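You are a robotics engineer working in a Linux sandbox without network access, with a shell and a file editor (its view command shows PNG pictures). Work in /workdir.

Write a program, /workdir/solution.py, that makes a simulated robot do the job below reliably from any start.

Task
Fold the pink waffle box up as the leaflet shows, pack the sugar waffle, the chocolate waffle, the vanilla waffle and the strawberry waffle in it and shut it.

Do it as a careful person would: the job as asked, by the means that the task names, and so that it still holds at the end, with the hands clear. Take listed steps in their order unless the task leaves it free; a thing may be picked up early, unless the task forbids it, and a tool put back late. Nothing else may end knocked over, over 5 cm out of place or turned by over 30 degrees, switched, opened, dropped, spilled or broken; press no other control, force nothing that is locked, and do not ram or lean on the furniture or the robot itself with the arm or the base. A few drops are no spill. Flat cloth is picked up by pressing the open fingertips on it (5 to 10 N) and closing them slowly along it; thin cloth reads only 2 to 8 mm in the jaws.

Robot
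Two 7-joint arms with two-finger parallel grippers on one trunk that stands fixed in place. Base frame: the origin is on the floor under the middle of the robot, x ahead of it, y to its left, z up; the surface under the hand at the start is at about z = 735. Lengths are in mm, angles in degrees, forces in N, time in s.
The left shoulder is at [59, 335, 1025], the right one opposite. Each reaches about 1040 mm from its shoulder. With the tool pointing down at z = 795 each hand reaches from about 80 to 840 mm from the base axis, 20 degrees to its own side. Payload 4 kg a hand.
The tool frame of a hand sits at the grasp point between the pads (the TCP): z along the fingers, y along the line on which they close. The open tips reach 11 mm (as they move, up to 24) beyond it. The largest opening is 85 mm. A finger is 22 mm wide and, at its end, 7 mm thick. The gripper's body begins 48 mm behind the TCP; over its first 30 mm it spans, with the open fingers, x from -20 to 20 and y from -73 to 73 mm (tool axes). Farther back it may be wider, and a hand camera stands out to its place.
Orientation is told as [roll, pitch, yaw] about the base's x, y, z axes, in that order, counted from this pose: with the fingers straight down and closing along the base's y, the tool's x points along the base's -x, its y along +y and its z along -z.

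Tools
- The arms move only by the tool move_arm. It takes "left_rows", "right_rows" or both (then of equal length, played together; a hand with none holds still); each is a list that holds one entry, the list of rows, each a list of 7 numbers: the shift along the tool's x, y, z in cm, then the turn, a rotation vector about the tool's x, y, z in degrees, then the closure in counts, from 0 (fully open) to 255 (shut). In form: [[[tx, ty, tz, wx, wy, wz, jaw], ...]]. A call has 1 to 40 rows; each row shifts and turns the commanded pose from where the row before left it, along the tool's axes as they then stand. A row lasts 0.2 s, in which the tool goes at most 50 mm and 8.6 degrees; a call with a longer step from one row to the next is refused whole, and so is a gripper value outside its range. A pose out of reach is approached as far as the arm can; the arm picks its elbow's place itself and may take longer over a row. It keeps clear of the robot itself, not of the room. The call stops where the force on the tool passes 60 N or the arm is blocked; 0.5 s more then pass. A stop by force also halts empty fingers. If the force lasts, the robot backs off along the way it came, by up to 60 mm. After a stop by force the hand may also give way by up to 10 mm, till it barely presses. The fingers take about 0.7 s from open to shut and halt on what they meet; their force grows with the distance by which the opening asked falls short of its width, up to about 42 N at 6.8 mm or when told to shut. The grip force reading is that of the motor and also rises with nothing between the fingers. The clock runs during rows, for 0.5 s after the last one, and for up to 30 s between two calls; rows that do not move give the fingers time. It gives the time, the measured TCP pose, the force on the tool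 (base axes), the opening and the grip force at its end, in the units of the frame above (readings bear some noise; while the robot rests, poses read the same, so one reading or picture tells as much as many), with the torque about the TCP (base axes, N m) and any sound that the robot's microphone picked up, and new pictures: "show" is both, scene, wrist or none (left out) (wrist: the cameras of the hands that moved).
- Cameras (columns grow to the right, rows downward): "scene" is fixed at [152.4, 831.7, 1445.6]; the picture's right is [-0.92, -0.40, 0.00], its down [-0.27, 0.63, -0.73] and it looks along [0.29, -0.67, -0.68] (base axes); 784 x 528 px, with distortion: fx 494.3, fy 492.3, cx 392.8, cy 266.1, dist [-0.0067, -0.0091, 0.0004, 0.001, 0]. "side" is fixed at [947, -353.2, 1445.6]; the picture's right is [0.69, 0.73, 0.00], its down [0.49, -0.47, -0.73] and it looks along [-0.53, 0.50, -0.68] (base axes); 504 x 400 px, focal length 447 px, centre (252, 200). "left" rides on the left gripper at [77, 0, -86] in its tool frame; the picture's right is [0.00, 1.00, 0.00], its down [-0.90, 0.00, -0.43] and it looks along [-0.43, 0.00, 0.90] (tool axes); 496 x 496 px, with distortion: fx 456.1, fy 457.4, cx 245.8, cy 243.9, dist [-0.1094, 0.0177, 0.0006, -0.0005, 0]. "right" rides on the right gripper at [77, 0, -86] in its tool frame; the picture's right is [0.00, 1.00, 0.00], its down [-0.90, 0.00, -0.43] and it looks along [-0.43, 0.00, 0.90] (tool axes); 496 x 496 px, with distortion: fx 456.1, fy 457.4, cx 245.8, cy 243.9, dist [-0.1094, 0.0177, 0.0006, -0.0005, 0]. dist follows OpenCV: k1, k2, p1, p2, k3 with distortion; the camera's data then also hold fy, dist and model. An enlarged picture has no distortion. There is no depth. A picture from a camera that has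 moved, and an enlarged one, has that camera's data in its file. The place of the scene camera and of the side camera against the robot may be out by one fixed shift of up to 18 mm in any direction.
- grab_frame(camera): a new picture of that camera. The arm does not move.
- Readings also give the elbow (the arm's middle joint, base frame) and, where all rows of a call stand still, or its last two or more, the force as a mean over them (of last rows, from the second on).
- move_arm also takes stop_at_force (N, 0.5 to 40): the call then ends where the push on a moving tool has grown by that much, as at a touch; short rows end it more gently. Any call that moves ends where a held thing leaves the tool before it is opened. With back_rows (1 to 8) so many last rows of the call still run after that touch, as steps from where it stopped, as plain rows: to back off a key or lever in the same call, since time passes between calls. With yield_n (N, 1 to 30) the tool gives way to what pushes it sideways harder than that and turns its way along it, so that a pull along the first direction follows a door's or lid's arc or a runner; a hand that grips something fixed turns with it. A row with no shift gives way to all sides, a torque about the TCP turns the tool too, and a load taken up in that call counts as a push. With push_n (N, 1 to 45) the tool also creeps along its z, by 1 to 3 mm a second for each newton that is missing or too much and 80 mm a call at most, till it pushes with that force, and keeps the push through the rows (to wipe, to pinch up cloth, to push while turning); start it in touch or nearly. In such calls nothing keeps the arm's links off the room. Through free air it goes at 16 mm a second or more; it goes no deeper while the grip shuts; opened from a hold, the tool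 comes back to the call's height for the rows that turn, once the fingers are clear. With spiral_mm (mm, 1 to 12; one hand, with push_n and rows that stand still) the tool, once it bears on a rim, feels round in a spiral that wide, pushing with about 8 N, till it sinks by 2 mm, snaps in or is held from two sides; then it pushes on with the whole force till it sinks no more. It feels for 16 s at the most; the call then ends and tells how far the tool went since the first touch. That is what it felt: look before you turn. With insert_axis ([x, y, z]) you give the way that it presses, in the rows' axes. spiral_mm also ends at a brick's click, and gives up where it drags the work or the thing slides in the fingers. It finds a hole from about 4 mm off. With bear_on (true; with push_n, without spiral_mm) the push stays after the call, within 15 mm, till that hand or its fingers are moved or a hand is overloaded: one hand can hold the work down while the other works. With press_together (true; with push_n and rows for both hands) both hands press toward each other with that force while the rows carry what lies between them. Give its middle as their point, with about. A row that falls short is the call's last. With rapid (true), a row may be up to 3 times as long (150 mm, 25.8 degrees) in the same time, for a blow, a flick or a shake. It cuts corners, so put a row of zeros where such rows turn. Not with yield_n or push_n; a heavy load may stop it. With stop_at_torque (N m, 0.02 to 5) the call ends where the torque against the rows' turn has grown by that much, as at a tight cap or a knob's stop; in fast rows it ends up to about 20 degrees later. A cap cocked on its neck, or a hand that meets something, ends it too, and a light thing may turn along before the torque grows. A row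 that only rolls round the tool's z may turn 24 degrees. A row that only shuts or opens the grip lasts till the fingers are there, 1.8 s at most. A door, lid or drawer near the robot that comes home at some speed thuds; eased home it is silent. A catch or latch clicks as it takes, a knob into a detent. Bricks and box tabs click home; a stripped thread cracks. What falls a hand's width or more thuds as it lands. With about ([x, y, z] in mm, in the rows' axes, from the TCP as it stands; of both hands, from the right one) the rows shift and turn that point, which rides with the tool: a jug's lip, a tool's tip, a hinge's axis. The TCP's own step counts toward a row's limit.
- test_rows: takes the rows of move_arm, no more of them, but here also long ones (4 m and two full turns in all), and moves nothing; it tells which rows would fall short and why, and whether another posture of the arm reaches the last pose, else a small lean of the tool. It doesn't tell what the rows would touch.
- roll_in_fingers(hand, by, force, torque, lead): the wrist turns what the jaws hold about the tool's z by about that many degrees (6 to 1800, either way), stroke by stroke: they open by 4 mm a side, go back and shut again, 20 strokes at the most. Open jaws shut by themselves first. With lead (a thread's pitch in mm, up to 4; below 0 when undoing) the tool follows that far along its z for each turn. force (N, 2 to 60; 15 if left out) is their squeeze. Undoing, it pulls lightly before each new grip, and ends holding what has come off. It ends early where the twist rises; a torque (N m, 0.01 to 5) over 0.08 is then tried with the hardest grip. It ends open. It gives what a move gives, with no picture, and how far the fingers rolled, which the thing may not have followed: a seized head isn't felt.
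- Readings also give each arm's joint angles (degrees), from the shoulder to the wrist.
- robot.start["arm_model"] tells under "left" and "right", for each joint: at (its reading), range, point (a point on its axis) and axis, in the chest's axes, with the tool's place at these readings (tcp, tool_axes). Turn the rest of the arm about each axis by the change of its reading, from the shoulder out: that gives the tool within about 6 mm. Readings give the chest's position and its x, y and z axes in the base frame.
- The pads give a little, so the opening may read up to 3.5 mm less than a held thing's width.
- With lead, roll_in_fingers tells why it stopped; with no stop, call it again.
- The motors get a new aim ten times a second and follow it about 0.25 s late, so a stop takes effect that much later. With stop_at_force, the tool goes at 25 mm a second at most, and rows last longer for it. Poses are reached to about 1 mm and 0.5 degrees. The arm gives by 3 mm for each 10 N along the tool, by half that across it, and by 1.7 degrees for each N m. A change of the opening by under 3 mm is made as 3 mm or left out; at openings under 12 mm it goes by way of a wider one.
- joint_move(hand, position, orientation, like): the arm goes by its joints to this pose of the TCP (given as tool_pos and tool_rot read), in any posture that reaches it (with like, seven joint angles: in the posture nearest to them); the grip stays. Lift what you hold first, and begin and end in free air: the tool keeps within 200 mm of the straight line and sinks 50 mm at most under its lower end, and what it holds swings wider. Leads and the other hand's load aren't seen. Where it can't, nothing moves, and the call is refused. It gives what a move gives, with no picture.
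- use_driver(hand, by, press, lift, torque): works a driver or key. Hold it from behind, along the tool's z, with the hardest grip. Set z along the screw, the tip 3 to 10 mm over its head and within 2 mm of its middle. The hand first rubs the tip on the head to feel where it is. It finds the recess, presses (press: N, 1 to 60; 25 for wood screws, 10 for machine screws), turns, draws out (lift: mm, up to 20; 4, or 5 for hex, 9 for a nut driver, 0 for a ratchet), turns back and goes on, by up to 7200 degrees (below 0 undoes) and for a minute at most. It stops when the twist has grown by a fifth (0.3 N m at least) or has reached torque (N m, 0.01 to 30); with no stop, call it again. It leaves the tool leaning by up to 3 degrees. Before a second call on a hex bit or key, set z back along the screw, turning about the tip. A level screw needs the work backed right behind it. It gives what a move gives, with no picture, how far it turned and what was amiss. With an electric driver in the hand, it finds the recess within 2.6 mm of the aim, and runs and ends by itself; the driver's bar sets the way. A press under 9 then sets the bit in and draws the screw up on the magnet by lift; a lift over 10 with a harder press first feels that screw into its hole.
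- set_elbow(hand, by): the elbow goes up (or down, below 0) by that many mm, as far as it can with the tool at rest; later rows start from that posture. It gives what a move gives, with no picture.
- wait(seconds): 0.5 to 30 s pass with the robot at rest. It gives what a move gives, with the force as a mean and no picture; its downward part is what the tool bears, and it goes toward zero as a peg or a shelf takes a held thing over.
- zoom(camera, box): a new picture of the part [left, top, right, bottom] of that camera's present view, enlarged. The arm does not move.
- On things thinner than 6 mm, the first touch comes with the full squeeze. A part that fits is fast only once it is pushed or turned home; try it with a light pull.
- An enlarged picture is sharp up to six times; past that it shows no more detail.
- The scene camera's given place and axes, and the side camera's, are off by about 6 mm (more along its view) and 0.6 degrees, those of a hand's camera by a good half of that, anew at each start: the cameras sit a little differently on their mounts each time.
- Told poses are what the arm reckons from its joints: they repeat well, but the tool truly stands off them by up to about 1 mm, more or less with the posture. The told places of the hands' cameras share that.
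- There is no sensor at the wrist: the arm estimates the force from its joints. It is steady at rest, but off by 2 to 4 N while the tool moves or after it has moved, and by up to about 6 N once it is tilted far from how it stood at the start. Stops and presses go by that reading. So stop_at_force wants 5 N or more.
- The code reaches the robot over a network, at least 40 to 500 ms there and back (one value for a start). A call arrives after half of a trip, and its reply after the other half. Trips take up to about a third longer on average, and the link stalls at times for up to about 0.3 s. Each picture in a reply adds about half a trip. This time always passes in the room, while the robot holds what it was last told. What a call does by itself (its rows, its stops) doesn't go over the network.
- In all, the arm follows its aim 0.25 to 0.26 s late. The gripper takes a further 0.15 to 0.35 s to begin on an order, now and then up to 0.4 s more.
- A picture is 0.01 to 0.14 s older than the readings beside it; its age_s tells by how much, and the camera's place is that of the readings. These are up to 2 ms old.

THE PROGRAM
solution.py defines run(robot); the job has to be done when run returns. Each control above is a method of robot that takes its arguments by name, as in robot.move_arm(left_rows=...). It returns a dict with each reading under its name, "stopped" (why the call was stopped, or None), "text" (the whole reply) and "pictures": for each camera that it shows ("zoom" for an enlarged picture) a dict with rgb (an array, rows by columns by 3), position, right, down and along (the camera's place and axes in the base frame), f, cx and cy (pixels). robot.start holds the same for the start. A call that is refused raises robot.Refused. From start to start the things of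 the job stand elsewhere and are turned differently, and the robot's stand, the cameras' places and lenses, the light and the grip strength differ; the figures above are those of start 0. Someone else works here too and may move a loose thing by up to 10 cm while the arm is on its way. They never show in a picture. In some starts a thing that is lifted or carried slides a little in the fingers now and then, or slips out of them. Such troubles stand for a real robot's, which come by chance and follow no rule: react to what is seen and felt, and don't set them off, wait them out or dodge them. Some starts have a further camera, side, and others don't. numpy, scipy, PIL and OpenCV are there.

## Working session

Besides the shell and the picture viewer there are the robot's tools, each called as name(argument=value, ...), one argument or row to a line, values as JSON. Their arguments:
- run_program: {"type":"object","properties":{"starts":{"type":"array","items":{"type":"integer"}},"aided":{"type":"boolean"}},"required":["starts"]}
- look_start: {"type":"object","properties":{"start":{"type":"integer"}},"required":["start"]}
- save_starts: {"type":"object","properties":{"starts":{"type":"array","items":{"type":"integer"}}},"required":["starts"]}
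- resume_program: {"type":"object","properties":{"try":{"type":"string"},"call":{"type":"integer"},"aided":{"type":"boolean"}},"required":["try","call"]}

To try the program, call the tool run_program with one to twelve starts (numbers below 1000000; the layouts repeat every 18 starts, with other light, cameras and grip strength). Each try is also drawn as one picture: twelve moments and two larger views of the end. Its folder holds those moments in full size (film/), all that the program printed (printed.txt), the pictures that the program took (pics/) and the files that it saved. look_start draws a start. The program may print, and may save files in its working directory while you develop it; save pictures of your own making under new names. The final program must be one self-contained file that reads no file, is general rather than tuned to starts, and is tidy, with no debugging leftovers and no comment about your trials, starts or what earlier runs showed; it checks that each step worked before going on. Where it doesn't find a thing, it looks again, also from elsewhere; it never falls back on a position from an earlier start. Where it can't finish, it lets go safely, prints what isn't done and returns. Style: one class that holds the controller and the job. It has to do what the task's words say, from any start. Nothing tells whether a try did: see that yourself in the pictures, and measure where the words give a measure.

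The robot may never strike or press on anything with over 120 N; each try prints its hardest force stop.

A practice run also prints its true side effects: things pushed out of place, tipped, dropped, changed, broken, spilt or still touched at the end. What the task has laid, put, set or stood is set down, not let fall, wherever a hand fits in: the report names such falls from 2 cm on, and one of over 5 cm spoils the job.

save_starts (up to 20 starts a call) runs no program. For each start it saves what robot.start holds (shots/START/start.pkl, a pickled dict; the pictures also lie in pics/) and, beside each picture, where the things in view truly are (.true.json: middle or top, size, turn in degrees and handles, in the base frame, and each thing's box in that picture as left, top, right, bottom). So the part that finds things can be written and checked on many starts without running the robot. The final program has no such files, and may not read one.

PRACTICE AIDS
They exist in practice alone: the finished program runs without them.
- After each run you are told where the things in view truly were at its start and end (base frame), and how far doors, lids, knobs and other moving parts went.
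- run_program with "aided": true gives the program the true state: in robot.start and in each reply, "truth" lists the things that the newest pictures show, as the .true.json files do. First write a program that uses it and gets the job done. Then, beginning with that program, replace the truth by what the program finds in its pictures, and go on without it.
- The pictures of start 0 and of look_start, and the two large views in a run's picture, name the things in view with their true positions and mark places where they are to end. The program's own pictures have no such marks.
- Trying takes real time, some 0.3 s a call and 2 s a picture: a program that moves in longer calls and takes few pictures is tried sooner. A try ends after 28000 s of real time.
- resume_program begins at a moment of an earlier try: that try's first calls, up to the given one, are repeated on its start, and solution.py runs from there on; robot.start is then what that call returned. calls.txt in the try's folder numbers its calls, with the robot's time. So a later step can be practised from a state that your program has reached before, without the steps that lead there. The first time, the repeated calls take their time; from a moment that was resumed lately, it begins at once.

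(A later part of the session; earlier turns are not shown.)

```bash
cd /workdir; cat src/b_arm.py src/d_fold.py
```

```text
class WaffleBoxJob:
    """The controller of the two arms and the job that they do."""

    def __init__(self, robot):
        self.robot = robot
        self.reading = robot.start
        chest = np.array(robot.start["chest axes"], float).T
        self.shoulder = {hand: robot.start["chest position"] + chest @ robot.start["arm_model"][hand]["point"][1] for hand in (LEFT, RIGHT)}
        self.aim = {hand: self.pose(hand) for hand in (LEFT, RIGHT)}
        self.opening = {hand: FULL_OPENING for hand in (LEFT, RIGHT)}
        self.relief = {}
        self.clicks = 0
        self.carrying = False
        self.mounts = {camera: np.zeros(6) for camera in robot.start["pictures"]}
        self.angles = dict.fromkeys(PANELS, 0.0)
        self.box, self.tray, self.leaflet = np.zeros(3), None, None

    # ---------------------------------------------------------------- arms

    def pose(self, hand):
        """The measured TCP and tool axes."""
        angles = Rotation.from_euler("xyz", self.reading[hand + "_tool_rot"], degrees=True)
        return np.array(self.reading[hand + "_tool_pos"], float), angles.as_matrix() @ TOOL_DOWN

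    def force(self, hand):
        return np.array(self.reading[hand + "_wrist_force"], float)

    def move(self, hand, way, step=45.0, **options):
        """Goes straight through the waypoints (TCP, axes[, opening]); a repeated one waits for a row.

        Tells whether the hand got to the end. Card that slides off the fingers stops a call, but not the move.
        """
        place, axes = self.aim[hand]
        poses, rows = [], []
        for goal, goal_axes, *opening in way:
            self.opening[hand] = opening[0] if opening else self.opening[hand]
            jaw = int(round(255 * (1 - self.opening[hand] / FULL_OPENING)))
            rotation = Rotation.from_matrix(axes.T @ goal_axes).as_rotvec(degrees=True)
            count = int(max(1, np.ceil(np.linalg.norm(goal - place) / step), np.ceil(np.linalg.norm(rotation) / 8.0)))
            shift, rotation = (goal - place) / count, rotation / count
            for _ in range(count):
                rows.append([*map(float, axes.T @ shift / 10), *map(float, rotation), jaw])
                place, axes = place + shift, axes @ turn(rotation, 1.0)
                poses.append((place, axes, self.opening[hand]))
        self.aim[hand] = place, axes
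        for first in range(0, len(rows), 40):
            self.reading = self.robot.move_arm(**{hand + "_rows": [rows[first:first + 40]]}, **options)
            self.clicks += str(self.reading.get("heard")).count("click")
            if self.reading["stopped"] or "out of reach" in self.reading["text"]:
                self.aim[hand] = self.pose(hand)
                slid = re.search(r"row (\d+).*held thing", self.reading["stopped"] or "")
                if self.carrying or not slid:
                    return False
                return self.move(hand, poses[first + int(slid[1]):] or poses[-1:], step, **options)
        return True

    def shift(self, hand, by, step=45.0, **options):
        place, axes = self.aim[hand]
        return self.move(hand, [(place + by, axes)], step, **options)

    def rest(self, seconds):
        self.reading = self.robot.wait(seconds=seconds)

    def travel(self, hand, goal, goal_axes, opening=None, height=130.0):
        """Rises to this height over the table, crosses over, turning the way the wrist allows, and comes down."""
        place, axes = self.aim[hand]
        level = TABLE + height + tip_reach(0.0)
        start = np.array([place[0], place[1], max(place[2], level)])
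        end = np.array([goal[0], goal[1], max(goal[2], level)])
        first, last = attitude_of(axes), attitude_of(goal_axes)
        first[0], last[0] = MIDDLE_YAW[hand] + wrap(np.array([first[0], last[0]]) - MIDDLE_YAW[hand])
        count = int(max(np.linalg.norm(end - start) / 44, np.linalg.norm(last - first) / 7.8)) + 1
        way = [(start + t * (end - start), attitude(*(first + t * (last - first)))) for t in np.linspace(0, 1, count + 1)]
        opening = self.opening[hand] if opening is None else opening
        way = [way[0]] + [(*pose, opening) for pose in way[1:] + [(goal, goal_axes)]]
        if not self.move(hand, way):
            raise RuntimeError(f"the {hand} hand did not get to its place")

    def swing_to(self, hand, goal, goal_axes):
        """Goes by the joints to a pose in free air, into a posture with the elbow outward and room for the wrist to turn."""
        mirror = 1.0 if hand == RIGHT else -1.0
        bearing = mirror * np.degrees(np.arctan2(*(goal - self.shoulder[hand])[1::-1]))
        like = [bearing - 20.0, 35.0, -30.0, 85.0, 15.0, 65.0, min(160.0 + mirror * attitude_of(goal_axes)[0] - bearing, 165.0)]
        orientation = Rotation.from_matrix(goal_axes @ TOOL_DOWN).as_euler("xyz", degrees=True)
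        try:
            self.reading = self.robot.joint_move(hand=hand, position=goal.tolist(), orientation=orientation.tolist(), like=[*map(float, like)])
        except self.robot.Refused:
            self.travel(hand, goal, goal_axes)
        self.aim[hand] = self.pose(hand)

    # ---------------------------------------------------------------- box frame

    def at(self, x, y, z):
        """A point of the box frame in the base frame."""
        return np.array([*self.box[:2], TABLE]) + self.along(x, y, z)

    def along(self, x, y, z):
        """A vector of the box frame in the base frame."""
        return turn(UP, self.box[2]) @ [x, y, z]

    def axes(self, yaw, lean_x=0.0, lean_y=0.0):
        """An attitude that is told in the box frame."""
        return turn(UP, self.box[2]) @ attitude(yaw, lean_x, lean_y)

    @staticmethod
    def tip_at(point, axes, opening):
        """The TCP pose that puts the middle between the fingertips over a point, their lowest corner at its height."""
        drop = PAD_HALF_WIDTH * abs(axes[2, 0]) + (opening / 2 + PAD_THICKNESS) * abs(axes[2, 1])
        return point + drop * UP - tip_reach(opening) * axes[:, 2], axes

    def confirm_box(self):
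        """Refines the box's pose from new views; it must not have changed much."""
        before = self.box
        if not self.locate_box(self.take()) or np.linalg.norm(self.box - before) > 12.0:
            raise RuntimeError("the box is not where it was")

    def approach(self, hand, goal, goal_axes, opening, height=70.0):
        """Travels to over a pose at the box, and comes down if the box is still there."""
        self.travel(hand, np.array([*goal[:2], TABLE + height + tip_reach(0.0)]), goal_axes, opening, height)
        self.confirm_box()
        if not self.move(hand, [(goal, goal_axes)]):
            raise RuntimeError(f"the {hand} hand met something over the box")

    def hold(self, hand, x, y, axes, push=34.0, against=(0.0, 0.0), height=70.0, level=CARD):
        """Presses the card on the table with both fingertips, till that hand is lifted off.

        The arm pushes sideways as it gives; that push is taken out, or turned against the one to come.
        """
        self.approach(hand, *self.tip_at(self.at(x, y, level + 3), axes, FULL_OPENING), FULL_OPENING, height)
        free = self.force(hand)
        most = min(push, PRESSING_MOMENT / np.linalg.norm((self.aim[hand][0] - self.shoulder[hand])[:2]))
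        for push in (float(most), 0.8 * float(most)):
            press = dict(push_n=push, bear_on=True, insert_axis=[float(v) for v in -UP @ axes])
            self.move(hand, [self.aim[hand]] * 4, **press)
            sideways = (self.force(hand) - free - self.along(*against, 0.0)) * [1, 1, 0]
            if self.move(hand, [(self.aim[hand][0] + GIVE_SIDEWAYS * sideways, axes)] * 3, **press):
                break
        self.relief[hand] = GIVE_DOWN * push * UP - GIVE_SIDEWAYS * sideways
        self.confirm_box()
        if (self.force(hand) - free)[2] < 0.4 * push:
            raise RuntimeError(f"the {hand} hand does not hold the box down")

    def lift_off(self, hand):
        """Unloads a hand that presses along the way it was loaded, so that it drags nothing, and lifts it."""
        start = self.pose(hand)[0]
        place, axes = self.aim[hand]
        eased = place + self.relief.pop(hand, 0.0)
        self.move(hand, [(eased, axes), (eased + 25.0 * UP, axes)], step=10.0)
        for _ in range(2):
            self.aim[hand] = self.pose(hand)
            if self.aim[hand][0][2] > start[2] + 12:
                break
            self.shift(hand, 25.0 * UP, step=12.5)
        self.aim[hand] = self.pose(hand)

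    def drag(self, wall, goal):
        """Takes the box by a standing wall and slides it to a new pose (x, y, yaw)."""
        hand, x, y, yaw, tips = HANDLES[wall]
        axes = self.axes(yaw)
        place = self.tip_at(self.at(x, y, tips), axes, 0.0)[0]
        over = place + 4.0 * self.along(*np.sign([x, y]), 0.0)
        self.approach(hand, over, axes, 45.0)
        self.move(hand, [(over, axes, 20.0), (place, axes, 0.0)] + [(place, axes)] * 4)
        origin = self.at(0, 0, 0)
        change = np.r_[goal[:2] - self.box[:2], 0.0]
        swing = wrap(goal[2] - self.box[2])
        way = [(origin + t * change + turn(UP, t * swing) @ (place - origin), turn(UP, t * swing) @ axes)
               for t in np.linspace(0, 1, 2 + int(max(np.linalg.norm(change) / 20, abs(swing) / 4)))]
        self.box = np.array(goal, float)
        self.move(hand, way + way[-1:] + [(*way[-1], 45.0)] * 4)
    # ---------------------------------------------------------------- folding

    def flap_poses(self, hinge, outward, yaw, opening):
        """Gives a function for the poses of a hand that works on a flap with the sides of its two fingers.

        Its arguments: how far the fingers' near sides stand out from the crease, the height of their tips,
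        by how much the first finger is higher than the second, and by how much it is nearer to the crease.
        """
        outward = turn(UP, self.box[2]) @ [*outward, 0.0]
        along = np.cross(UP, outward)
        span = opening + PAD_THICKNESS

        def pose(out, height, higher=0.0, nearer=0.0):
            axes = turn(outward, np.degrees(higher / span)) @ turn(UP, np.degrees(nearer / span)) @ self.axes(yaw)
            point = self.at(*hinge, height) + outward * (out + PAD_HALF_WIDTH)
            return point - tip_reach(opening) * axes[:, 2], axes

        return pose, outward

    def catch_edge(self, hand, pose, outward, length, opening, push=9.0, height=70.0):
        """Gets the fingers' sides behind the edge of a flap that lies flat on the table.

        One finger bears on the edge and lifts it by friction; then the other, still down on the table,
        takes the edge over well above its tip. Gives the table's height, the edge's distance from the
        crease, and the rows of that handover.
        """
        lead = 5.0
        self.travel(hand, *pose(length + 10, 5.0, -0.8, lead), opening, height)
        free = self.force(hand)
        self.move(hand, [pose(length + 10, -5.0, -0.8, lead)], step=2.5, stop_at_force=6.0)
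        floor = self.pose(hand)[0][2] - pose(length + 10, 0.0, -0.8, lead)[0][2] - 0.4
        out = length + lead / 2 - push * GIVE_SIDEWAYS
        self.move(hand, [pose(length + 8, floor, -0.8, lead), pose(out, floor, -0.8, lead)], step=2.5)
        for _ in range(2):
            missing = push - (self.force(hand) - free) @ outward
            if abs(missing) < 2.0:
                break
            out -= np.clip(missing * GIVE_SIDEWAYS, -4, 4)
            self.move(hand, [pose(out, floor, -0.8, lead)], step=2.5)
        way = [pose(out - 0.4 * t, floor + 3.5 * t, -0.8 + 7 * t, lead) for t in np.linspace(0.25, 1, 4)]
        way += [pose(out - 0.4, floor + 3.5, 6.2, lead * t) for t in np.linspace(0.5, -1, 4)]
        way += [pose(out - 1.0 - 0.5 * t, floor + 3.5 + 2.5 * t, 6.2 * (1 - t), -lead) for t in np.linspace(0.33, 1, 3)]
        return floor, out - lead / 2 + push * GIVE_SIDEWAYS, way

    def fold_flap(self, hand, hinge, outward, length, angle, yaw, opening=70.0, dwell=7.0):
        """Folds a flat flap over to this angle and keeps it there till the crease has set."""
        pose, outward = self.flap_poses(hinge, outward, yaw, opening)
        floor, edge, way = self.catch_edge(hand, pose, outward, length, opening)
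        overlap = 9.0
        for a in np.arange(25.0, 86.0, 6.0):
            squeeze = np.interp(a, [25, 45, 85], [6.5, 5.0, 1.0])
            way.append(pose(length * cos(a) + (edge - length) - squeeze, floor + length * sin(a) - overlap))
        radius = length - overlap - 2
        over = [pose(radius * cos(a) + (edge - length) - 1.0 * sin(a), floor + 1 + radius * sin(a) + 0.5 * cos(a))
                for a in np.linspace(92, angle, 2 + int((angle - 92) / 8))]
        self.move(hand, way + over)
        self.rest(dwell)
        self.move(hand, over[::-2] + [pose(18.0, floor + radius), pose(18.0, floor + length + 12)])

    def fold_ear(self, hand, side, end, axes):
        """Swings an ear inward with one finger, while the other backs its side wall from outside."""
        angle = 146.0

        def pose(a, opening, gap=0.0):
            pushing = min(1.0, a / 90.0)
            inward = 40 * sin(a) - (gap + 10.0) * (1 - pushing) - PAD_THICKNESS * (a <= 90) * pushing
            along = 40 * cos(a) + PAD_HALF_WIDTH * pushing
            middle = self.at(side * (HALF_X - inward + opening / 2), end * (EAR_Y + along), 17.0)
            return (*self.tip_at(middle, axes, opening), opening)

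        def backed(a):
            return max(40 * sin(a) + 2.0, 16.0)

        self.travel(hand, *pose(0.0, 22.0, 14.0), height=70.0)
        way = [pose(a, 22.0) for a in (0.0, 15.0, 30.0)] + [pose(30.0, opening) for opening in (29.0, 36.0, 43.0, 50.0, 50.0)]
        way += [pose(a, 50.0) for a in np.linspace(45, 105, 5)]
        way += [pose(a, backed(a) + 6 * (angle - a) / (angle - 105)) for a in np.linspace(105, angle, 5)[1:]]
        self.move(hand, way)
        self.rest(4.5)
        self.move(hand, [pose(120.0, 50.0), pose(100.0, 50.0), pose(80.0, 50.0), pose(62.0, 50.0)])

    def raise_front(self, hand):
        """Lifts the front wall, with the rim and the inner wall that hang on it, off the table and stands it up."""
        length, opening = WALL + RIM + INNER, 60.0
        pose, outward = self.flap_poses((0, -HALF_Y), (0, -1), -90.0, opening)
        floor, edge, way = self.catch_edge(hand, pose, outward, length, opening, push=7.0)
        for a in np.arange(11.0, 88.0, 4.0):
            radius = np.interp(a, [10, 30], [length - 1, length - 3])
            squeeze = np.interp(a, [10, 45, 85], [5.0, 4.0, 1.0])
            overlap = np.interp(a, [10, 50, 85], [9.0, 11.0, 18.0])
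            way.append(pose(radius * cos(a) + (edge - length) - squeeze, floor + radius * sin(a) - overlap))
        self.move(hand, way)
        self.rest(2.0)
        self.move(hand, [pose(40.0, 70.0), pose(100.0, 55.0), pose(115.0, 55.0)], step=20.0)

    def straddle(self, outer, height, opening, lean=0.0):
        """The pose of a hand across the front wall, given the y of its outer finger's pad."""
        return (*self.tip_at(self.at(0, outer + opening / 2 * cos(lean), height), self.axes(0, -8, lean), opening), opening)

    def roll_front(self, hand):
        """Rolls the inner wall over the ears with one finger, till the other has come down outside the front wall."""
        self.move(hand, [self.straddle(-236.0, 55.0, 46.0)])
        way = [self.straddle(-196.0, 62.0, 46.0), self.straddle(-164.0, 74.0, 46.0)]
        way += [self.straddle(-129 + 38 * cos(a) - PAD_THICKNESS, 51 + 33 * sin(a), 46.0) for a in np.linspace(95, 0, 9)]
        self.move(hand, way, step=12.0)

    def regain_front(self, hand):
        """Stands a rolled front wall that has sprung back up again, with one finger over its inner wall."""
        self.travel(hand, *self.straddle(-175.0, 20.0, 40.0, -35.0), height=70.0)
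        way = [self.straddle(-125.0, 20.0, 40.0, -35.0), self.straddle(-88.0, 32.0, 40.0, -35.0)]
        self.move(hand, way + [self.straddle(-88.0, 32.0, 40.0, lean) for lean in np.linspace(-30, 0, 7)], step=8.0)

    def pinch_front(self, hand):
        """Pinches the inner wall against the front wall.

        First the hand rises, so that the tabs ride over the floor; then it pinches again as it sinks, so that they enter their slots.
        """
        outer = -HALF_Y - CARD / 2
        place, axes = self.aim[hand]
        way = [(np.r_[place[:2], self.straddle(outer, 36.0, 46.0)[0][2]], axes), self.straddle(outer, 30.0, 38.0)]
        for _ in range(3):
            if not self.move(hand, way + [self.straddle(outer, 8.0, 38.0)], step=5.0, stop_at_force=22.0):
                raise RuntimeError("the fingers met something at the front wall")
            way = [self.straddle(outer, 8.0, opening) for opening in np.linspace(34, 4, 7)]
            self.move(hand, way + [self.straddle(outer + 2.0, height, 4.0) for height in (8, 8, 10, 12, 14, 16, 16, 16)])
            if self.reading[hand + "_width"] < 10.5:
                break
            way = [self.straddle(outer, 16.0, 38.0)] * 4
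        way = [self.straddle(outer - 6.0, height, 20.0) for height in (16, 16, 16, 16, 25, 34, 34, 30)]
        self.move(hand, way + [self.straddle(outer + 2.0, height, 4.0) for height in (26, 22, 18, 14, 10, 6, 6)])
        place, axes = self.pose(hand)
        self.move(hand, [(place, axes)] * 2 + [(place, axes, 30.0)] * 4 + [self.straddle(outer - 11.0, 80.0, 30.0)])

    def lock_front(self, hand):
        """Presses the rim down, till the inner wall's two tabs have clicked into their slots; that squares the sides."""
        over = self.tip_at(self.at(0, -HALF_Y + RIM / 2, WALL + 13), self.axes(0), 0.0)
        self.travel(hand, *over, 0.0, height=70.0)
        self.move(hand, [over] * 3)
        for depth in (17.0, 12.0):
            if self.clicks < 2:
                self.shift(hand, -depth * UP, step=3.0, stop_at_force=25.0)
        self.move(hand, [over], step=15.0)
        if self.clicks < 2:
            raise RuntimeError("the inner wall's tabs have not clicked home")
        self.angles.update(dict.fromkeys(("far wall", "near wall", "far front ear", "near front ear"), 89.5))

    def make_wall(self, side):
        self.hold(RIGHT, -70 if side > 0 else 30, 0, self.axes(-90, 0, -20), against=(0 if side > 0 else 3, 0))
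        self.fold_flap(LEFT, (side * HALF_X, 0), (side, 0), WALL, 140.0, 0.0)

    def make_ears(self, end):
        """Swings in those of the two ears at this end of the box that are not yet in."""
        if end > 0:
            self.hold(RIGHT, 0, -35, self.axes(-90, 0, -20), push=20.0)
        else:
            self.hold(LEFT, 0, 88, self.axes(0, 10), push=20.0)
        for side, name in ((1, "far"), (-1, "near")):
            if end > 0 and self.angles[name + " back ear"] < 60.0:
                self.fold_ear(LEFT, side, end, self.axes(90))
            if end < 0 and self.angles[name + " front ear"] < 60.0:
                self.fold_ear(RIGHT, side, end, self.axes(-90, 0, -12 if side > 0 else 0))

    def make_front(self):
        self.hold(LEFT, 0, 88, self.axes(0, 10))
        self.clicks = 0
        if self.angles["rim"] + self.angles["inner wall"] < 50.0:
            self.raise_front(RIGHT)
            self.roll_front(RIGHT)
        elif self.angles["front wall"] < 70.0:
            self.regain_front(RIGHT)
        else:
            self.travel(RIGHT, *self.straddle(-97.5, 62.0, 46.0), height=70.0)
        self.pinch_front(RIGHT)
        self.lock_front(RIGHT)
```

```bash
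cd /workdir; cat src/c_see.py src/dev.py build.py exp.py
```

```text
    # ---------------------------------------------------------------- finding things

    def seen(self, view, points):
        """Points of the base frame in the axes of a view's camera."""
        return in_camera(view, self.mounts[view["camera"]], points)

    def agreement(self, views, colour, poses, inside, outside=None):
        """For each pose of a thing: how well its points show in its colour, and those around it as table."""
        score = np.zeros(len(poses))
        for view in views:
            own, wood = view[colour].astype(np.float32), view["wood"].astype(np.float32)
            for points, image in ((inside, own - 2 * wood), (outside, 0.5 * wood - own)):
                for first in range(0, len(poses) * (points is not None), 5000):
                    pixels = to_pixels(view, self.seen(view, placed(poses[first:first + 5000], points)))
                    score[first:first + 5000] += sample(image, pixels).mean(1)
        return score

    def search(self, views, colour, around, reach, swing, inside, outside=None, step=12.0):
        """The pose of a thing that agrees best with the views, and how well it does."""
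        best = np.asarray(around, float)
        for _ in range(3):
            poses = best + grid(steps(reach, step), steps(reach, step), steps(swing, step / 3))
            score = self.agreement(views, colour, poses, inside, outside)
            best = poses[np.argmax(score - 1e-5 * np.linalg.norm(poses - best, axis=1))]
            reach, swing, step = 1.5 * step, step / 2, step / 3
        return best, score.max()

    def patch(self, views, colour, size, height=0.0):
        """The middle of the square of this size, on the table in reach, that shows most of a colour."""
        xs, ys = np.arange(150.0, 900.0, 10.0), np.arange(-600.0, 800.0, 10.0)
        points = grid(xs, ys, [TABLE + height])
        votes = sum(sample(view[colour] - 1.0 * view["wood"], to_pixels(view, self.seen(view, points))) for view in views)
        votes = cv2.blur(np.maximum(votes, -0.2).reshape(len(xs), len(ys)), (int(size / 10),) * 2)
        return np.array([*points[np.argmax(votes), :2], 0.0])

    def box_points(self):
        """Points all over the box as it is folded now, in the box frame."""
        panels, points, _ = edge_points(24.0)
        middles = np.array([[*outline.mean(0), 0.0] for *_, outline in PANELS.values()])
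        return folded(self.angles, panels, points + 0.05 * (middles[panels] - points))

    def box_mask(self, view):
        """The pixels of a view that the box should cover."""
        faces = [np.c_[outline, np.full(len(outline), side * CARD / 2)] @ axes.T + origin
                 for axes, origin, (*_, outline) in zip(*panel_frames(self.angles), PANELS.values()) for side in (-1, 1)]
        return silhouette(view, [self.seen(view, placed(self.box, face)) for face in faces])

    def outline_matches(self, view, reach):
        """Pairs the box's outline, as it should show, with the nearest edges between pink and table.

        Gives the points' panels, their places in them, the outline's normals and the edges' pixels.
        """
        panels, points, directions = edge_points(5.0)

        def shown(which, local):
            return self.seen(view, placed(self.box, folded(self.angles, which, local)))

        mask = self.box_mask(view)
        middle = shown(panels, points)
        pixels = to_pixels(view, middle)
        normals = (to_pixels(view, shown(panels, points + directions)) - pixels)[:, ::-1] * (1, -1)
        normals /= np.linalg.norm(normals, axis=1, keepdims=True) + 1e-9
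        normals *= np.sign(sample(mask, pixels - 4 * normals) - sample(mask, pixels + 4 * normals))[:, None]
        face = np.sign(np.sum((to_pixels(view, shown(panels, points + UP)) - pixels) * normals, 1))
        points = points + face[:, None] * CARD / 2 * UP
        pixels = to_pixels(view, shown(panels, points))
        keep = (middle[:, 2] > 40) & (sample(mask, pixels + 2 * normals) < 0.2) & (sample(mask, pixels - 4 * normals) > 0.8)
        keep &= sample(mask, pixels + 7 * normals) < 0.2

        scale = view["lens"][0, 0] / np.maximum(middle[:, 2], 40.0)
        fringe = (FRINGE * scale + 0.3)[:, None] * normals
        offsets = steps(min(45.0, np.max(scale[keep], initial=1.0) * reach + 2.0), 1.0)
        line = (pixels + fringe)[:, None] + offsets[:, None] * normals[:, None]
        level = sample(view["yellowness"], line) - 0.33
        inward = (2.5 + 1.5 * scale)[:, None, None] * normals[:, None]
        edge = (level < 0) & (np.roll(level, -1, 1) >= 0) & (np.abs(offsets) < scale[:, None] * reach + 1.0)
        edge &= (sample(view["pink"], line - inward) > 0.9) & (sample(view["wood"], line + 3 * normals[:, None]) > 0.9)
        edge[:, -1] = False
        rows = np.flatnonzero(keep & edge.any(1))
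        nearest = np.argmin(np.where(edge, np.abs(offsets + 0.5), np.inf), 1)[rows]
        offset = offsets[nearest] + level[rows, nearest] / (level[rows, nearest] - level[rows, nearest + 1])
        return panels[rows], points[rows], normals[rows], pixels[rows] + offset[:, None] * normals[rows]

    def fit_box(self, views, creases=(), cameras=(), reaches=(12.0, 6.0, 3.0)):
        """Fits the box's pose, the angles of some creases and the mounts of some cameras to its outline.

        Gives the length of outline that agrees.
        """
        def state():
            return np.r_[self.box, [self.angles[name] for name in creases], *[self.mounts[name] for name in cameras]]

        def adopt(values):
            self.box = values[:3].copy()
            self.angles.update(zip(creases, values[3:]))
            self.mounts.update(zip(cameras, values[3 + len(creases):].reshape(-1, 6).copy()))

        def misses(values):
            adopt(values)
            result = []
            for view, (panels, points, normals, pixels) in zip(views, matches):
                shown = self.seen(view, placed(self.box, folded(self.angles, panels, points)))
                scale = view["lens"][0, 0] / shown[:, 2]
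                result.append(np.sum((to_pixels(view, shown) - pixels) * normals, 1) / np.hypot(0.8, 0.7 * scale))
            return np.concatenate(result)

        expected = np.r_[state()[:3 + len(creases)], np.zeros(6 * len(cameras))]
        doubt = np.r_[3.0, 3.0, 1.0, [4.0] * len(creases), *[MOUNT_DOUBT[name in (LEFT, RIGHT)] for name in cameras]]
        for reach in reaches:
            matches = [self.outline_matches(view, reach) for view in views]
            softness = max(1.0, reach / 4)
            fit = least_squares(lambda values: np.r_[soften(misses(values), softness), (values - expected) / doubt],
                                state(), method="lm", diff_step=1e-5, x_scale=doubt, ftol=1e-4)
            agreeing = np.abs(misses(fit.x)) < 1.5
        return 5.0 * agreeing.sum()

    def true_cameras(self, views):
        """Fits the cameras' mounts to the box's outline: first on the hands, then the fixed ones, which may be far off."""
        near = [view for view in views if view["camera"] in (LEFT, RIGHT)]
        self.box, _ = self.search(near, "pink", self.box, 60.0, 8.0, self.box_points())
        self.fit_box(near, cameras=(LEFT, RIGHT), reaches=(25.0, 12.0))
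        for camera in self.mounts.keys() - {LEFT, RIGHT}:
            own = [view for view in views if view["camera"] == camera]
            shown, _ = self.search(own, "pink", self.box, 72.0, 0.0, self.box_points())
            self.mounts[camera][:3] += own[0]["axes"][:, :2] @ (self.box - shown)[:2]
        self.fit_box(views, cameras=list(self.mounts), reaches=(12.0, 12.0, 6.0, 3.0))

    def take(self, *cameras):
        """New views from these cameras, or from all."""
        return [make_view(name, self.robot.grab_frame(camera=name)["pictures"][name]) for name in cameras or self.mounts]

    def track(self, views, colour, pose, inside, outside=None):
        """A thing's pose, which is changed only where another one agrees clearly better with the views."""
        best, score = self.search(views, colour, pose, 120.0, 30.0, inside, outside, step=15.0)
        return best if score > self.agreement(views, colour, pose[None], inside, outside)[0] + 0.25 else pose

    def on_table_colour(self, view):
        """The share of the box's points that a view shows as table, of those that it shows as table or box."""
        pixels = to_pixels(view, self.seen(view, placed(self.box, self.box_points())))
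        wood, pink = sample(view["wood"], pixels).sum(), sample(view["pink"], pixels).sum()
        return wood / (wood + pink + 30.0)

    def scan_crease(self, views, crease):
        """Sets a crease to the angle with which the box covers most pink and least table."""
        expected, scores = self.angles[crease], {}
        for angle in np.r_[expected, np.arange(0.0, 125.0, 8.0)]:
            self.angles[crease] = angle
            scores[angle] = -2.0 * abs(angle - expected)
            for view in views:
                mask = self.box_mask(view).astype(bool)
                area = (np.linalg.norm(view["position"] - self.at(0, 0, 0)) / view["lens"][0, 0]) ** 2
                scores[angle] += min(area, 1.5) * (int(view["pink"][mask].sum()) - int(view["wood"][mask].sum()))
        self.angles[crease] = max(scores, key=scores.get)

    def locate_box(self, views, creases=()):
        """Updates the box's pose and the angles of these creases; tells whether the views bear them out."""
        for crease in creases:
            self.scan_crease(views, crease)
        before = self.box
        self.box = self.track(views, "pink", self.box, self.box_points())
        if self.box is not before:
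            self.fit_box(views, reaches=(25.0, 12.0))
            for crease in creases:
                self.scan_crease(views, crease)
        return self.fit_box(views, creases) > 400.0 and max(map(self.on_table_colour, views)) < 0.3

    def locate_neighbours(self, views):
        """Finds the tray and the leaflet, or follows them if they have been moved."""
        ring = np.vstack([grid(np.linspace(-0.9, 0.9, 10), [-1, 1], [1]), grid([-1, 1], np.linspace(-0.9, 0.9, 10), [1])])
        tray = np.vstack([ring * (TRAY - (4, 4, 2)), ring * (TRAY - (12, 12, 7))]), ring * (TRAY + (10, 10, -12))
        across = np.linspace(-1, 1, 13) * (LEAFLET_HALF_WIDTH - 4)
        face = grid(across, [3.0, 8.0, 50.0, 110.0])
        leaflet = np.c_[LEAFLET_SLOPE * face[:, 1], face], grid([-5.0, -20.0], across, [0.0])
        if self.tray is None:
            pose, score = self.search(views, "blue", self.patch(views, "blue", 200.0), 110.0, 90.0, *tray)
            self.tray = pose if score > 0.6 else None
        else:
            self.tray = self.track(views, "blue", self.tray, *tray)
        if self.leaflet is None:
            middle = self.patch([view for view in views if view["camera"] in (LEFT, RIGHT)], "white", 200.0)
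            pose, score = self.search(views, "white", middle - (100.0, 0.0, 0.0), 200.0, 45.0, *leaflet, step=18.0)
            self.leaflet = pose if score > 0.6 else None
        else:
            self.leaflet = self.track(views, "white", self.leaflet, *leaflet)

    def find_waffles(self, view, middle, top=24.0, reach=220.0):
        """The waffles around a point whose tops lie about this high over the table: pose and flavour, clearest first.

        They are known by their five by three dark pockets, and told apart by the colour of the ridges.
        """
        offsets = steps(reach, 1.0)
        pixels = to_pixels(view, self.seen(view, placed((*middle[:2], 0.0), grid(offsets, offsets, [top]))))
        red = sample(view["rgb"][..., 0], pixels).reshape(len(offsets), -1)
        light = np.log(red + 8.0)
        depth = cv2.GaussianBlur(light, (0, 0), 5.0) - cv2.GaussianBlur(light, (0, 0), 1.3)
        contrast = np.sqrt(cv2.GaussianBlur(depth ** 2, (0, 0), 4.0) + 0.07 ** 2)
        depth = cv2.GaussianBlur(np.tanh(2.0 * depth / contrast), (0, 0), 1.0)
        pockets = grid(steps(2, 1.0), steps(1, 1.0), [0.0]) * (*POCKET_PITCH, 0.0)
        ridges = np.vstack([grid(np.arange(-2.5, 3), steps(1, 1.0), [0.0]), grid(steps(2, 1.0), np.arange(-1.5, 2), [0.0])])
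        ridges *= (*POCKET_PITCH, 0.0)

        def score(poses):
            values = [sample(depth, placed(poses, points)[..., 1::-1] + reach).mean(1) for points in (pockets, ridges)]
            return values[0] - values[1]

        smooth = cv2.GaussianBlur(depth, (0, 0), 2.5)
        spots = np.argwhere((smooth == cv2.dilate(smooth, np.ones((7, 7)))) & (smooth > 0.3)) - reach
        poses = np.array([(*spot, yaw) for spot in spots for yaw in np.arange(0.0, 180.0, 4.0)]).reshape(-1, 3)
        waffles = []
        for pose in poses[np.argsort(-score(poses))[:200]]:
            for step in (1.0, 0.3):
                near = pose + step * grid(*[steps(3, 1.0)] * 3)
                pose = near[np.argmax(score(near))]
            waffles.append((score(pose[None])[0], pose + (*middle[:2], 0.0)))
        found = []
        for value, pose in sorted(waffles, key=lambda waffle: -waffle[0]):
            overlaps = any(np.all(np.abs(within(other, placed(pose, pockets))) < WAFFLE, 1).any() for other, _ in found)
            if value > 1.15 and not overlaps:
                found.append((pose, self.flavour(view, placed(pose, ridges + top * UP))))
        return found

    def flavour(self, view, ridges):
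        pixels = to_pixels(view, self.seen(view, ridges))
        light, redness, yellowness = (sample(view[name], pixels) for name in ("light", "redness", "yellowness"))
        look = np.array([np.median(light) / np.percentile(light, 85), np.median(redness), np.median(yellowness)])
        return min(FLAVOURS, key=lambda flavour: np.linalg.norm(look - FLAVOURS[flavour]))

# ======================================================================== development only
import json, pickle, base64, time, traceback, builtins
np.set_printoptions(precision=1, suppress=True, linewidth=220)
PIV = {'right side': (106.3, 0), 'left side': (-106.3, 0), 'back wall': (0, 85.5), 'front wall': (0, -85.5)}
TRUE = {'far wall': 'right side', 'near wall': 'left side', 'far front ear': 'right front ear', 'far back ear': 'right back ear', 'near front ear': 'left front ear',
        'near back ear': 'left back ear', 'rim': 'wall top', 'far wing': 'right lid wing', 'near wing': 'left lid wing', 'flap': 'lid flap'}
def log(*a):
    with open('log.txt', 'a') as f: builtins.print(*a, file=f)
def print(*a):
    builtins.print(*a); log('PRINT', *a)
def segd(a, b, c, d):
    t = np.linspace(0, 1, 25)[:, None]; return np.linalg.norm((a + t * (b - a))[:, None] - (c + t * (d - c))[None], axis=2).min()
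class Spy:
    def __init__(s, robot):
        s.r = robot; s.start = dict(robot.start); s.Refused = robot.Refused; s.job = None; s.n = 0; s.truth = {}; s.note(robot.start)
    def note(s, r):
        for x in r.get('truth') or []: s.truth[x['name'].replace('pink waffle box ', '')] = dict(x, n=s.n)
    def __getattr__(s, name):
        f = getattr(s.r, name)
        def call(**k):
            r = f(**k); s.n += 1; j = s.job; s.note(r)
            open('texts.txt', 'a').write(f'### {s.n} {name}\n' + r['text'] + '\n')
            if name in ('move_arm', 'joint_move', 'set_elbow'):
                ch = []
                for h in (LEFT, RIGHT):
                    tcp, ax, pts, _ = j.kinematics(h, np.array(r[h + '_joint angles'])); ch.append([pts[1], pts[3], pts[5], tcp - 100 * ax[:, 2]])
                gap = min(segd(*ch[0][a:a + 2], *ch[1][b:b + 2]) for a in range(3) for b in range(3))
                for h in (LEFT, RIGHT):
                    if h + '_rows' in k or k.get('hand') == h:
                        Rb = turn(UP, j.box[2]); p = np.array(r[h + '_tool_pos'])
                        R = Rotation.from_euler('xyz', r[h + '_tool_rot'], degrees=True).as_matrix() @ TOOL_DOWN
                        tip = Rb.T @ (p + tip_reach(min(85, r[h + '_width'])) * R[:, 2] - j.at(0, 0, 0))
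                        log(f"#{s.n} {r['clock']:.0f}s {h[0]} tip", tip, 'lag', Rb.T @ (j.aim[h][0] - p), 'att', np.round(attitude_of(Rb.T @ R)).astype(int), 'F', Rb.T @ r[h + '_wrist_force'], f"w{r[h + '_width']} g{r[h + '_gripper_force']}", 'q', np.round(r[h + '_joint angles']).astype(int), f'gap{gap:.0f}', ('STOP ' + r['stopped'][:90] if 'as much as' not in r['stopped'] else 'touch') if r['stopped'] else '')
            if name not in ('grab_frame', 'zoom'):
                for l in r['text'].split('\n'):
                    if l.split(':')[0] not in r and ('allow a turn' not in l or 'out of reach' in l) and 'as much as' not in l or 'out of reach' in l: log('     >', l[:300])
            if r.get('heard'): log('     HEARD', r['heard'])
            return r
        return call
class Dev(WaffleBoxJob):
    def joints(self, hand):
        return np.array(self.reading[hand + "_joint angles"], float)

    def kinematics(self, hand, joints):
        """The TCP, the tool axes, and each joint's point and axis at these joint angles."""
        arm = self.arms[hand]
        axes = np.array(self.reading["chest axes"], float).T
        shift = np.array(self.reading["chest position"], float)
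        points, directions = [], []
        steps = Rotation.from_rotvec(np.radians(joints - arm["at"])[:, None] * np.array(arm["axis"])).as_matrix()
        for point, axis, step in zip(arm["point"], arm["axis"], steps):
            points.append(axes @ point + shift)
            directions.append(axes @ axis)
            axes = axes @ step
            shift = points[-1] - axes @ point
        return axes @ arm["tcp"] + shift, axes @ np.array(arm["tool_axes"]).T, np.array(points), np.array(directions)

    def true_box(s):
        T = s.robot.truth; b = T.get('pink waffle box')
        if not b: return None
        A = [(0, 0)]; P = [b['centre'][:2]]
        for k, v in PIV.items():
            if k in T and T[k]['n'] > b['n'] - 4: A.append(v); P.append(T[k]['pivot'][:2])
        A = np.array(A, float); P = np.array(P, float)
        f = lambda x: np.r_[(A @ turn(UP, x[2])[:2, :2].T + x[:2] - P).ravel(), x[2] - b['yaw']]
        return least_squares(f, [*b['centre'][:2], b['yaw']]).x
    def true_angles(s):
        T = s.robot.truth
        return {k: T[TRUE.get(k, k)]['now'] for k in PANELS if TRUE.get(k, k) in T and T[TRUE.get(k, k)]['n'] > s.robot.n - 5}
    def take(s, *cams):
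        views = super().take(*cams); s.shots += 1
        pickle.dump(dict(views=[dict(camera=v['camera'], lens=v['lens'], position=v['position'], axes=v['axes'], png=cv2.imencode('.png', v['rgb'])[1]) for v in views], truth=s.robot.truth, true_box=s.true_box(), true_angles=s.true_angles(), box=s.box, angles=dict(s.angles), mounts=dict(s.mounts), n=s.robot.n, step=s.now), open(f'shot_{s.robot.n:04d}.pkl', 'wb'))
        return views
    def fit_box(s, *a, **k):
        s.agree = super().fit_box(*a, **k); return s.agree
    def locate_box(s, views, creases=()):
        t0 = time.process_time(); ok = super().locate_box(views, creases); t = s.true_box(); A = s.true_angles(); sh = lambda k: ''.join(w[0] for w in k.split()) + (k[-3] if ' w' in k else '') if ' ' in k else k
        log(f'== #{s.robot.n} {s.now} ok={ok} box', s.box, 'err', None if t is None else s.box - t, f'len {s.agree:.0f} wood', np.array([100 * s.on_table_colour(v) for v in views]).astype(int), ' '.join(f'{sh(k)}={s.angles[k]:.0f}/{A.get(k, "?")}' for k in PANELS if k in creases or abs(s.angles[k] - A.get(k, s.angles[k])) > 5), f'cpu{time.process_time() - t0:.1f}')
        return ok
    def locate_neighbours(s, views):
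        old = s.tray, s.leaflet; super().locate_neighbours(views); T = s.robot.truth
        for k, a, b in (('waffle tray', old[0], s.tray), ('waffle box leaflet', old[1], s.leaflet)):
            t = T.get(k); t = t and (t['centre'][:2], t['yaw'])
            if a is not b or t != s.last.get(k): log('   ', k, b, 'true', t)
            s.last[k] = t
    def find_waffles(s, view, *a, **k):
        found = super().find_waffles(view, *a, **k); T = s.robot.truth
        log('   waffles', *[f"{fl[:4]} {p} " + (f"err {np.r_[p[:2] - T[fl + ' waffle']['centre'][:2], wrap(p[2] - T[fl + ' waffle']['yaw'], 180)]}" if fl + ' waffle' in T else '') for p, fl in found])
        return found
    def drag(s, wall, goal):
        log('DRAG', wall, s.box, '->', goal); super().drag(wall, goal)
    def peek(s):
        for c in ('scene', 'side'):
            if c in s.mounts: s.robot.grab_frame(camera=c)
        t = s.true_box(); A = s.true_angles()
        if t is not None: log('     PEEK', np.r_[within(s.box, np.r_[t[:2], TABLE])[:2], t[2] - s.box[2]], {k: A[k] for k in s.watch if k in A})
    def move(s, *a, **k):
        ok = super().move(*a, **k)
        if s.now in s.peeks and s.inlid: s.peek()
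        return ok
    peeks = (); inlid = False; watch = ('back wall', 'lid', 'flap', 'far wing', 'near wing', 'far back ear', 'near back ear')
    def shut_lid(s):
        s.inlid = True; super().shut_lid(); s.inlid = False
    def make_room(s, step):
        super().make_room(step); log('STEP', step, 'box', s.box, 'margin', s.margin(step, s.box[None]))
    def mark(s, name):
        st = {k: v for k, v in s.__dict__.items() if k not in ('robot', 'reading')}
        pickle.dump(dict(state=st, n=s.robot.n, reading={k: v for k, v in s.reading.items() if k not in ('pictures', 'truth', 'scene', 'side', 'left', 'right')}), open(f'mark_{name.replace(" ", "_")}.pkl', 'wb'))
        log(f'@@ MARK {name} call {s.robot.n} clock {s.reading["clock"]}')
def run(robot):
    key = min(STATE, key=lambda c: abs(c - robot.start['clock'])) if STATE else None
    saved = pickle.loads(base64.b64decode(STATE[key][0])) if STATE else None
    spy = Spy(robot)
    if saved: spy.start = {'pictures': {}, 'arm_model': saved['state']['arms'], **saved['reading'], **spy.start}; spy.n = STATE[key][1]
    j = Dev(spy); j.arms = spy.start['arm_model']; spy.job = j; j.done = []; j.shots = 0; j.now = 'survey'; j.last = {}
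    if saved: j.__dict__.update(saved['state']); j.case = STATE[key][2]; j.aim = {h: j.pose(h) for h in (LEFT, RIGHT)} if spy.n != saved['n'] else j.aim
    try:
        script(j)
    except RuntimeError as e:
        print('TROUBLE', e)
    except Exception:
        print(traceback.format_exc())
def whole(j, until=None):
    if not j.done:
        j.survey(); j.done.append('survey'); j.locate_box(j.take()); log('MOUNTS', {k: np.round(v, 2).tolist() for k, v in j.mounts.items()}); j.mark('survey')
    for step in j.plan():
        if step[0] not in j.done:
            j.now = step[0]; j.fold(*step); j.done.append(step[0]); j.mark(step[0])
            if step[0] == until: return
    print('ALL DONE, clicks', j.clicks)
import sys, glob, base64, pickle
# usage: build.py script.py [run_dir:mark[:call] ...]   |   build.py final
parts = sorted(glob.glob('src/[a-z]_*.py'))
if sys.argv[1] == 'final':
    txt = ''.join(open(p).read() for p in parts)
else:
    txt = ''.join(open(p).read() for p in parts if not p.endswith('z_run.py'))
    state = {}
    for arg in sys.argv[2:]:
        run, mark, *call = arg.split(':'); raw = open(f'runs/{run}/mark_{mark}.pkl', 'rb').read()
        n = int(call[0]) if call else pickle.loads(raw)['n']
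        clock = next(float(l.split()[1]) for l in open(f'runs/{run}/calls.txt') if l.split()[0] == str(n))
        state[clock] = base64.b64encode(raw).decode(), n, arg; print(run, 'resume at call', n, clock)
    txt += open('src/dev.py').read() + f'\nSTATE = {state!r}\n' + open(sys.argv[1]).read()
open('solution.py', 'w').write(txt); compile(txt, 'solution.py', 'exec')
def script(j): whole(j)
```

```bash
cd /workdir; ls runs | tail -15; ls runs/045_start1013 | head -20; sed -n 385,405p runs/045_start1013/calls.txt | cut -c1-260; cat runs/045_start1013/printed.txt
```

```text
044_start121
044_start122
044_start125
045_start1008
045_start1009
045_start1010
045_start1011
045_start1012
045_start1013
045_start1014
045_start1015
045_start1016
045_start1017
045_start1021
045_start1025
calls.txt
film
film.png
pics
printed.txt
solution.py
385 609.6 s grab_frame
386 612.2 s move_arm
387 612.3 s grab_frame
388 615.2 s move_arm
389 615.3 s grab_frame
390 618.2 s move_arm
391 618.3 s grab_frame
392 619.5 s move_arm
393 619.7 s grab_frame
394 621.5 s move_arm
395 622.7 s move_arm
396 623.9 s move_arm
397 625.1 s wait
398 626.4 s move_arm
399 631.1 s move_arm
400 631.9 s move_arm
401 632.7 s move_arm
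402 634.0 s move_arm
403 634.8 s move_arm
404 636.0 s move_arm
405 639.6 s move_arm
Trying again: the waffle is not where it should be.
Trying again: the right hand did not get to its place.
The box is folded, packed and shut.
```

```bash
cd /workdir; python3 build.py exp.py && echo built
```

```text
built
```

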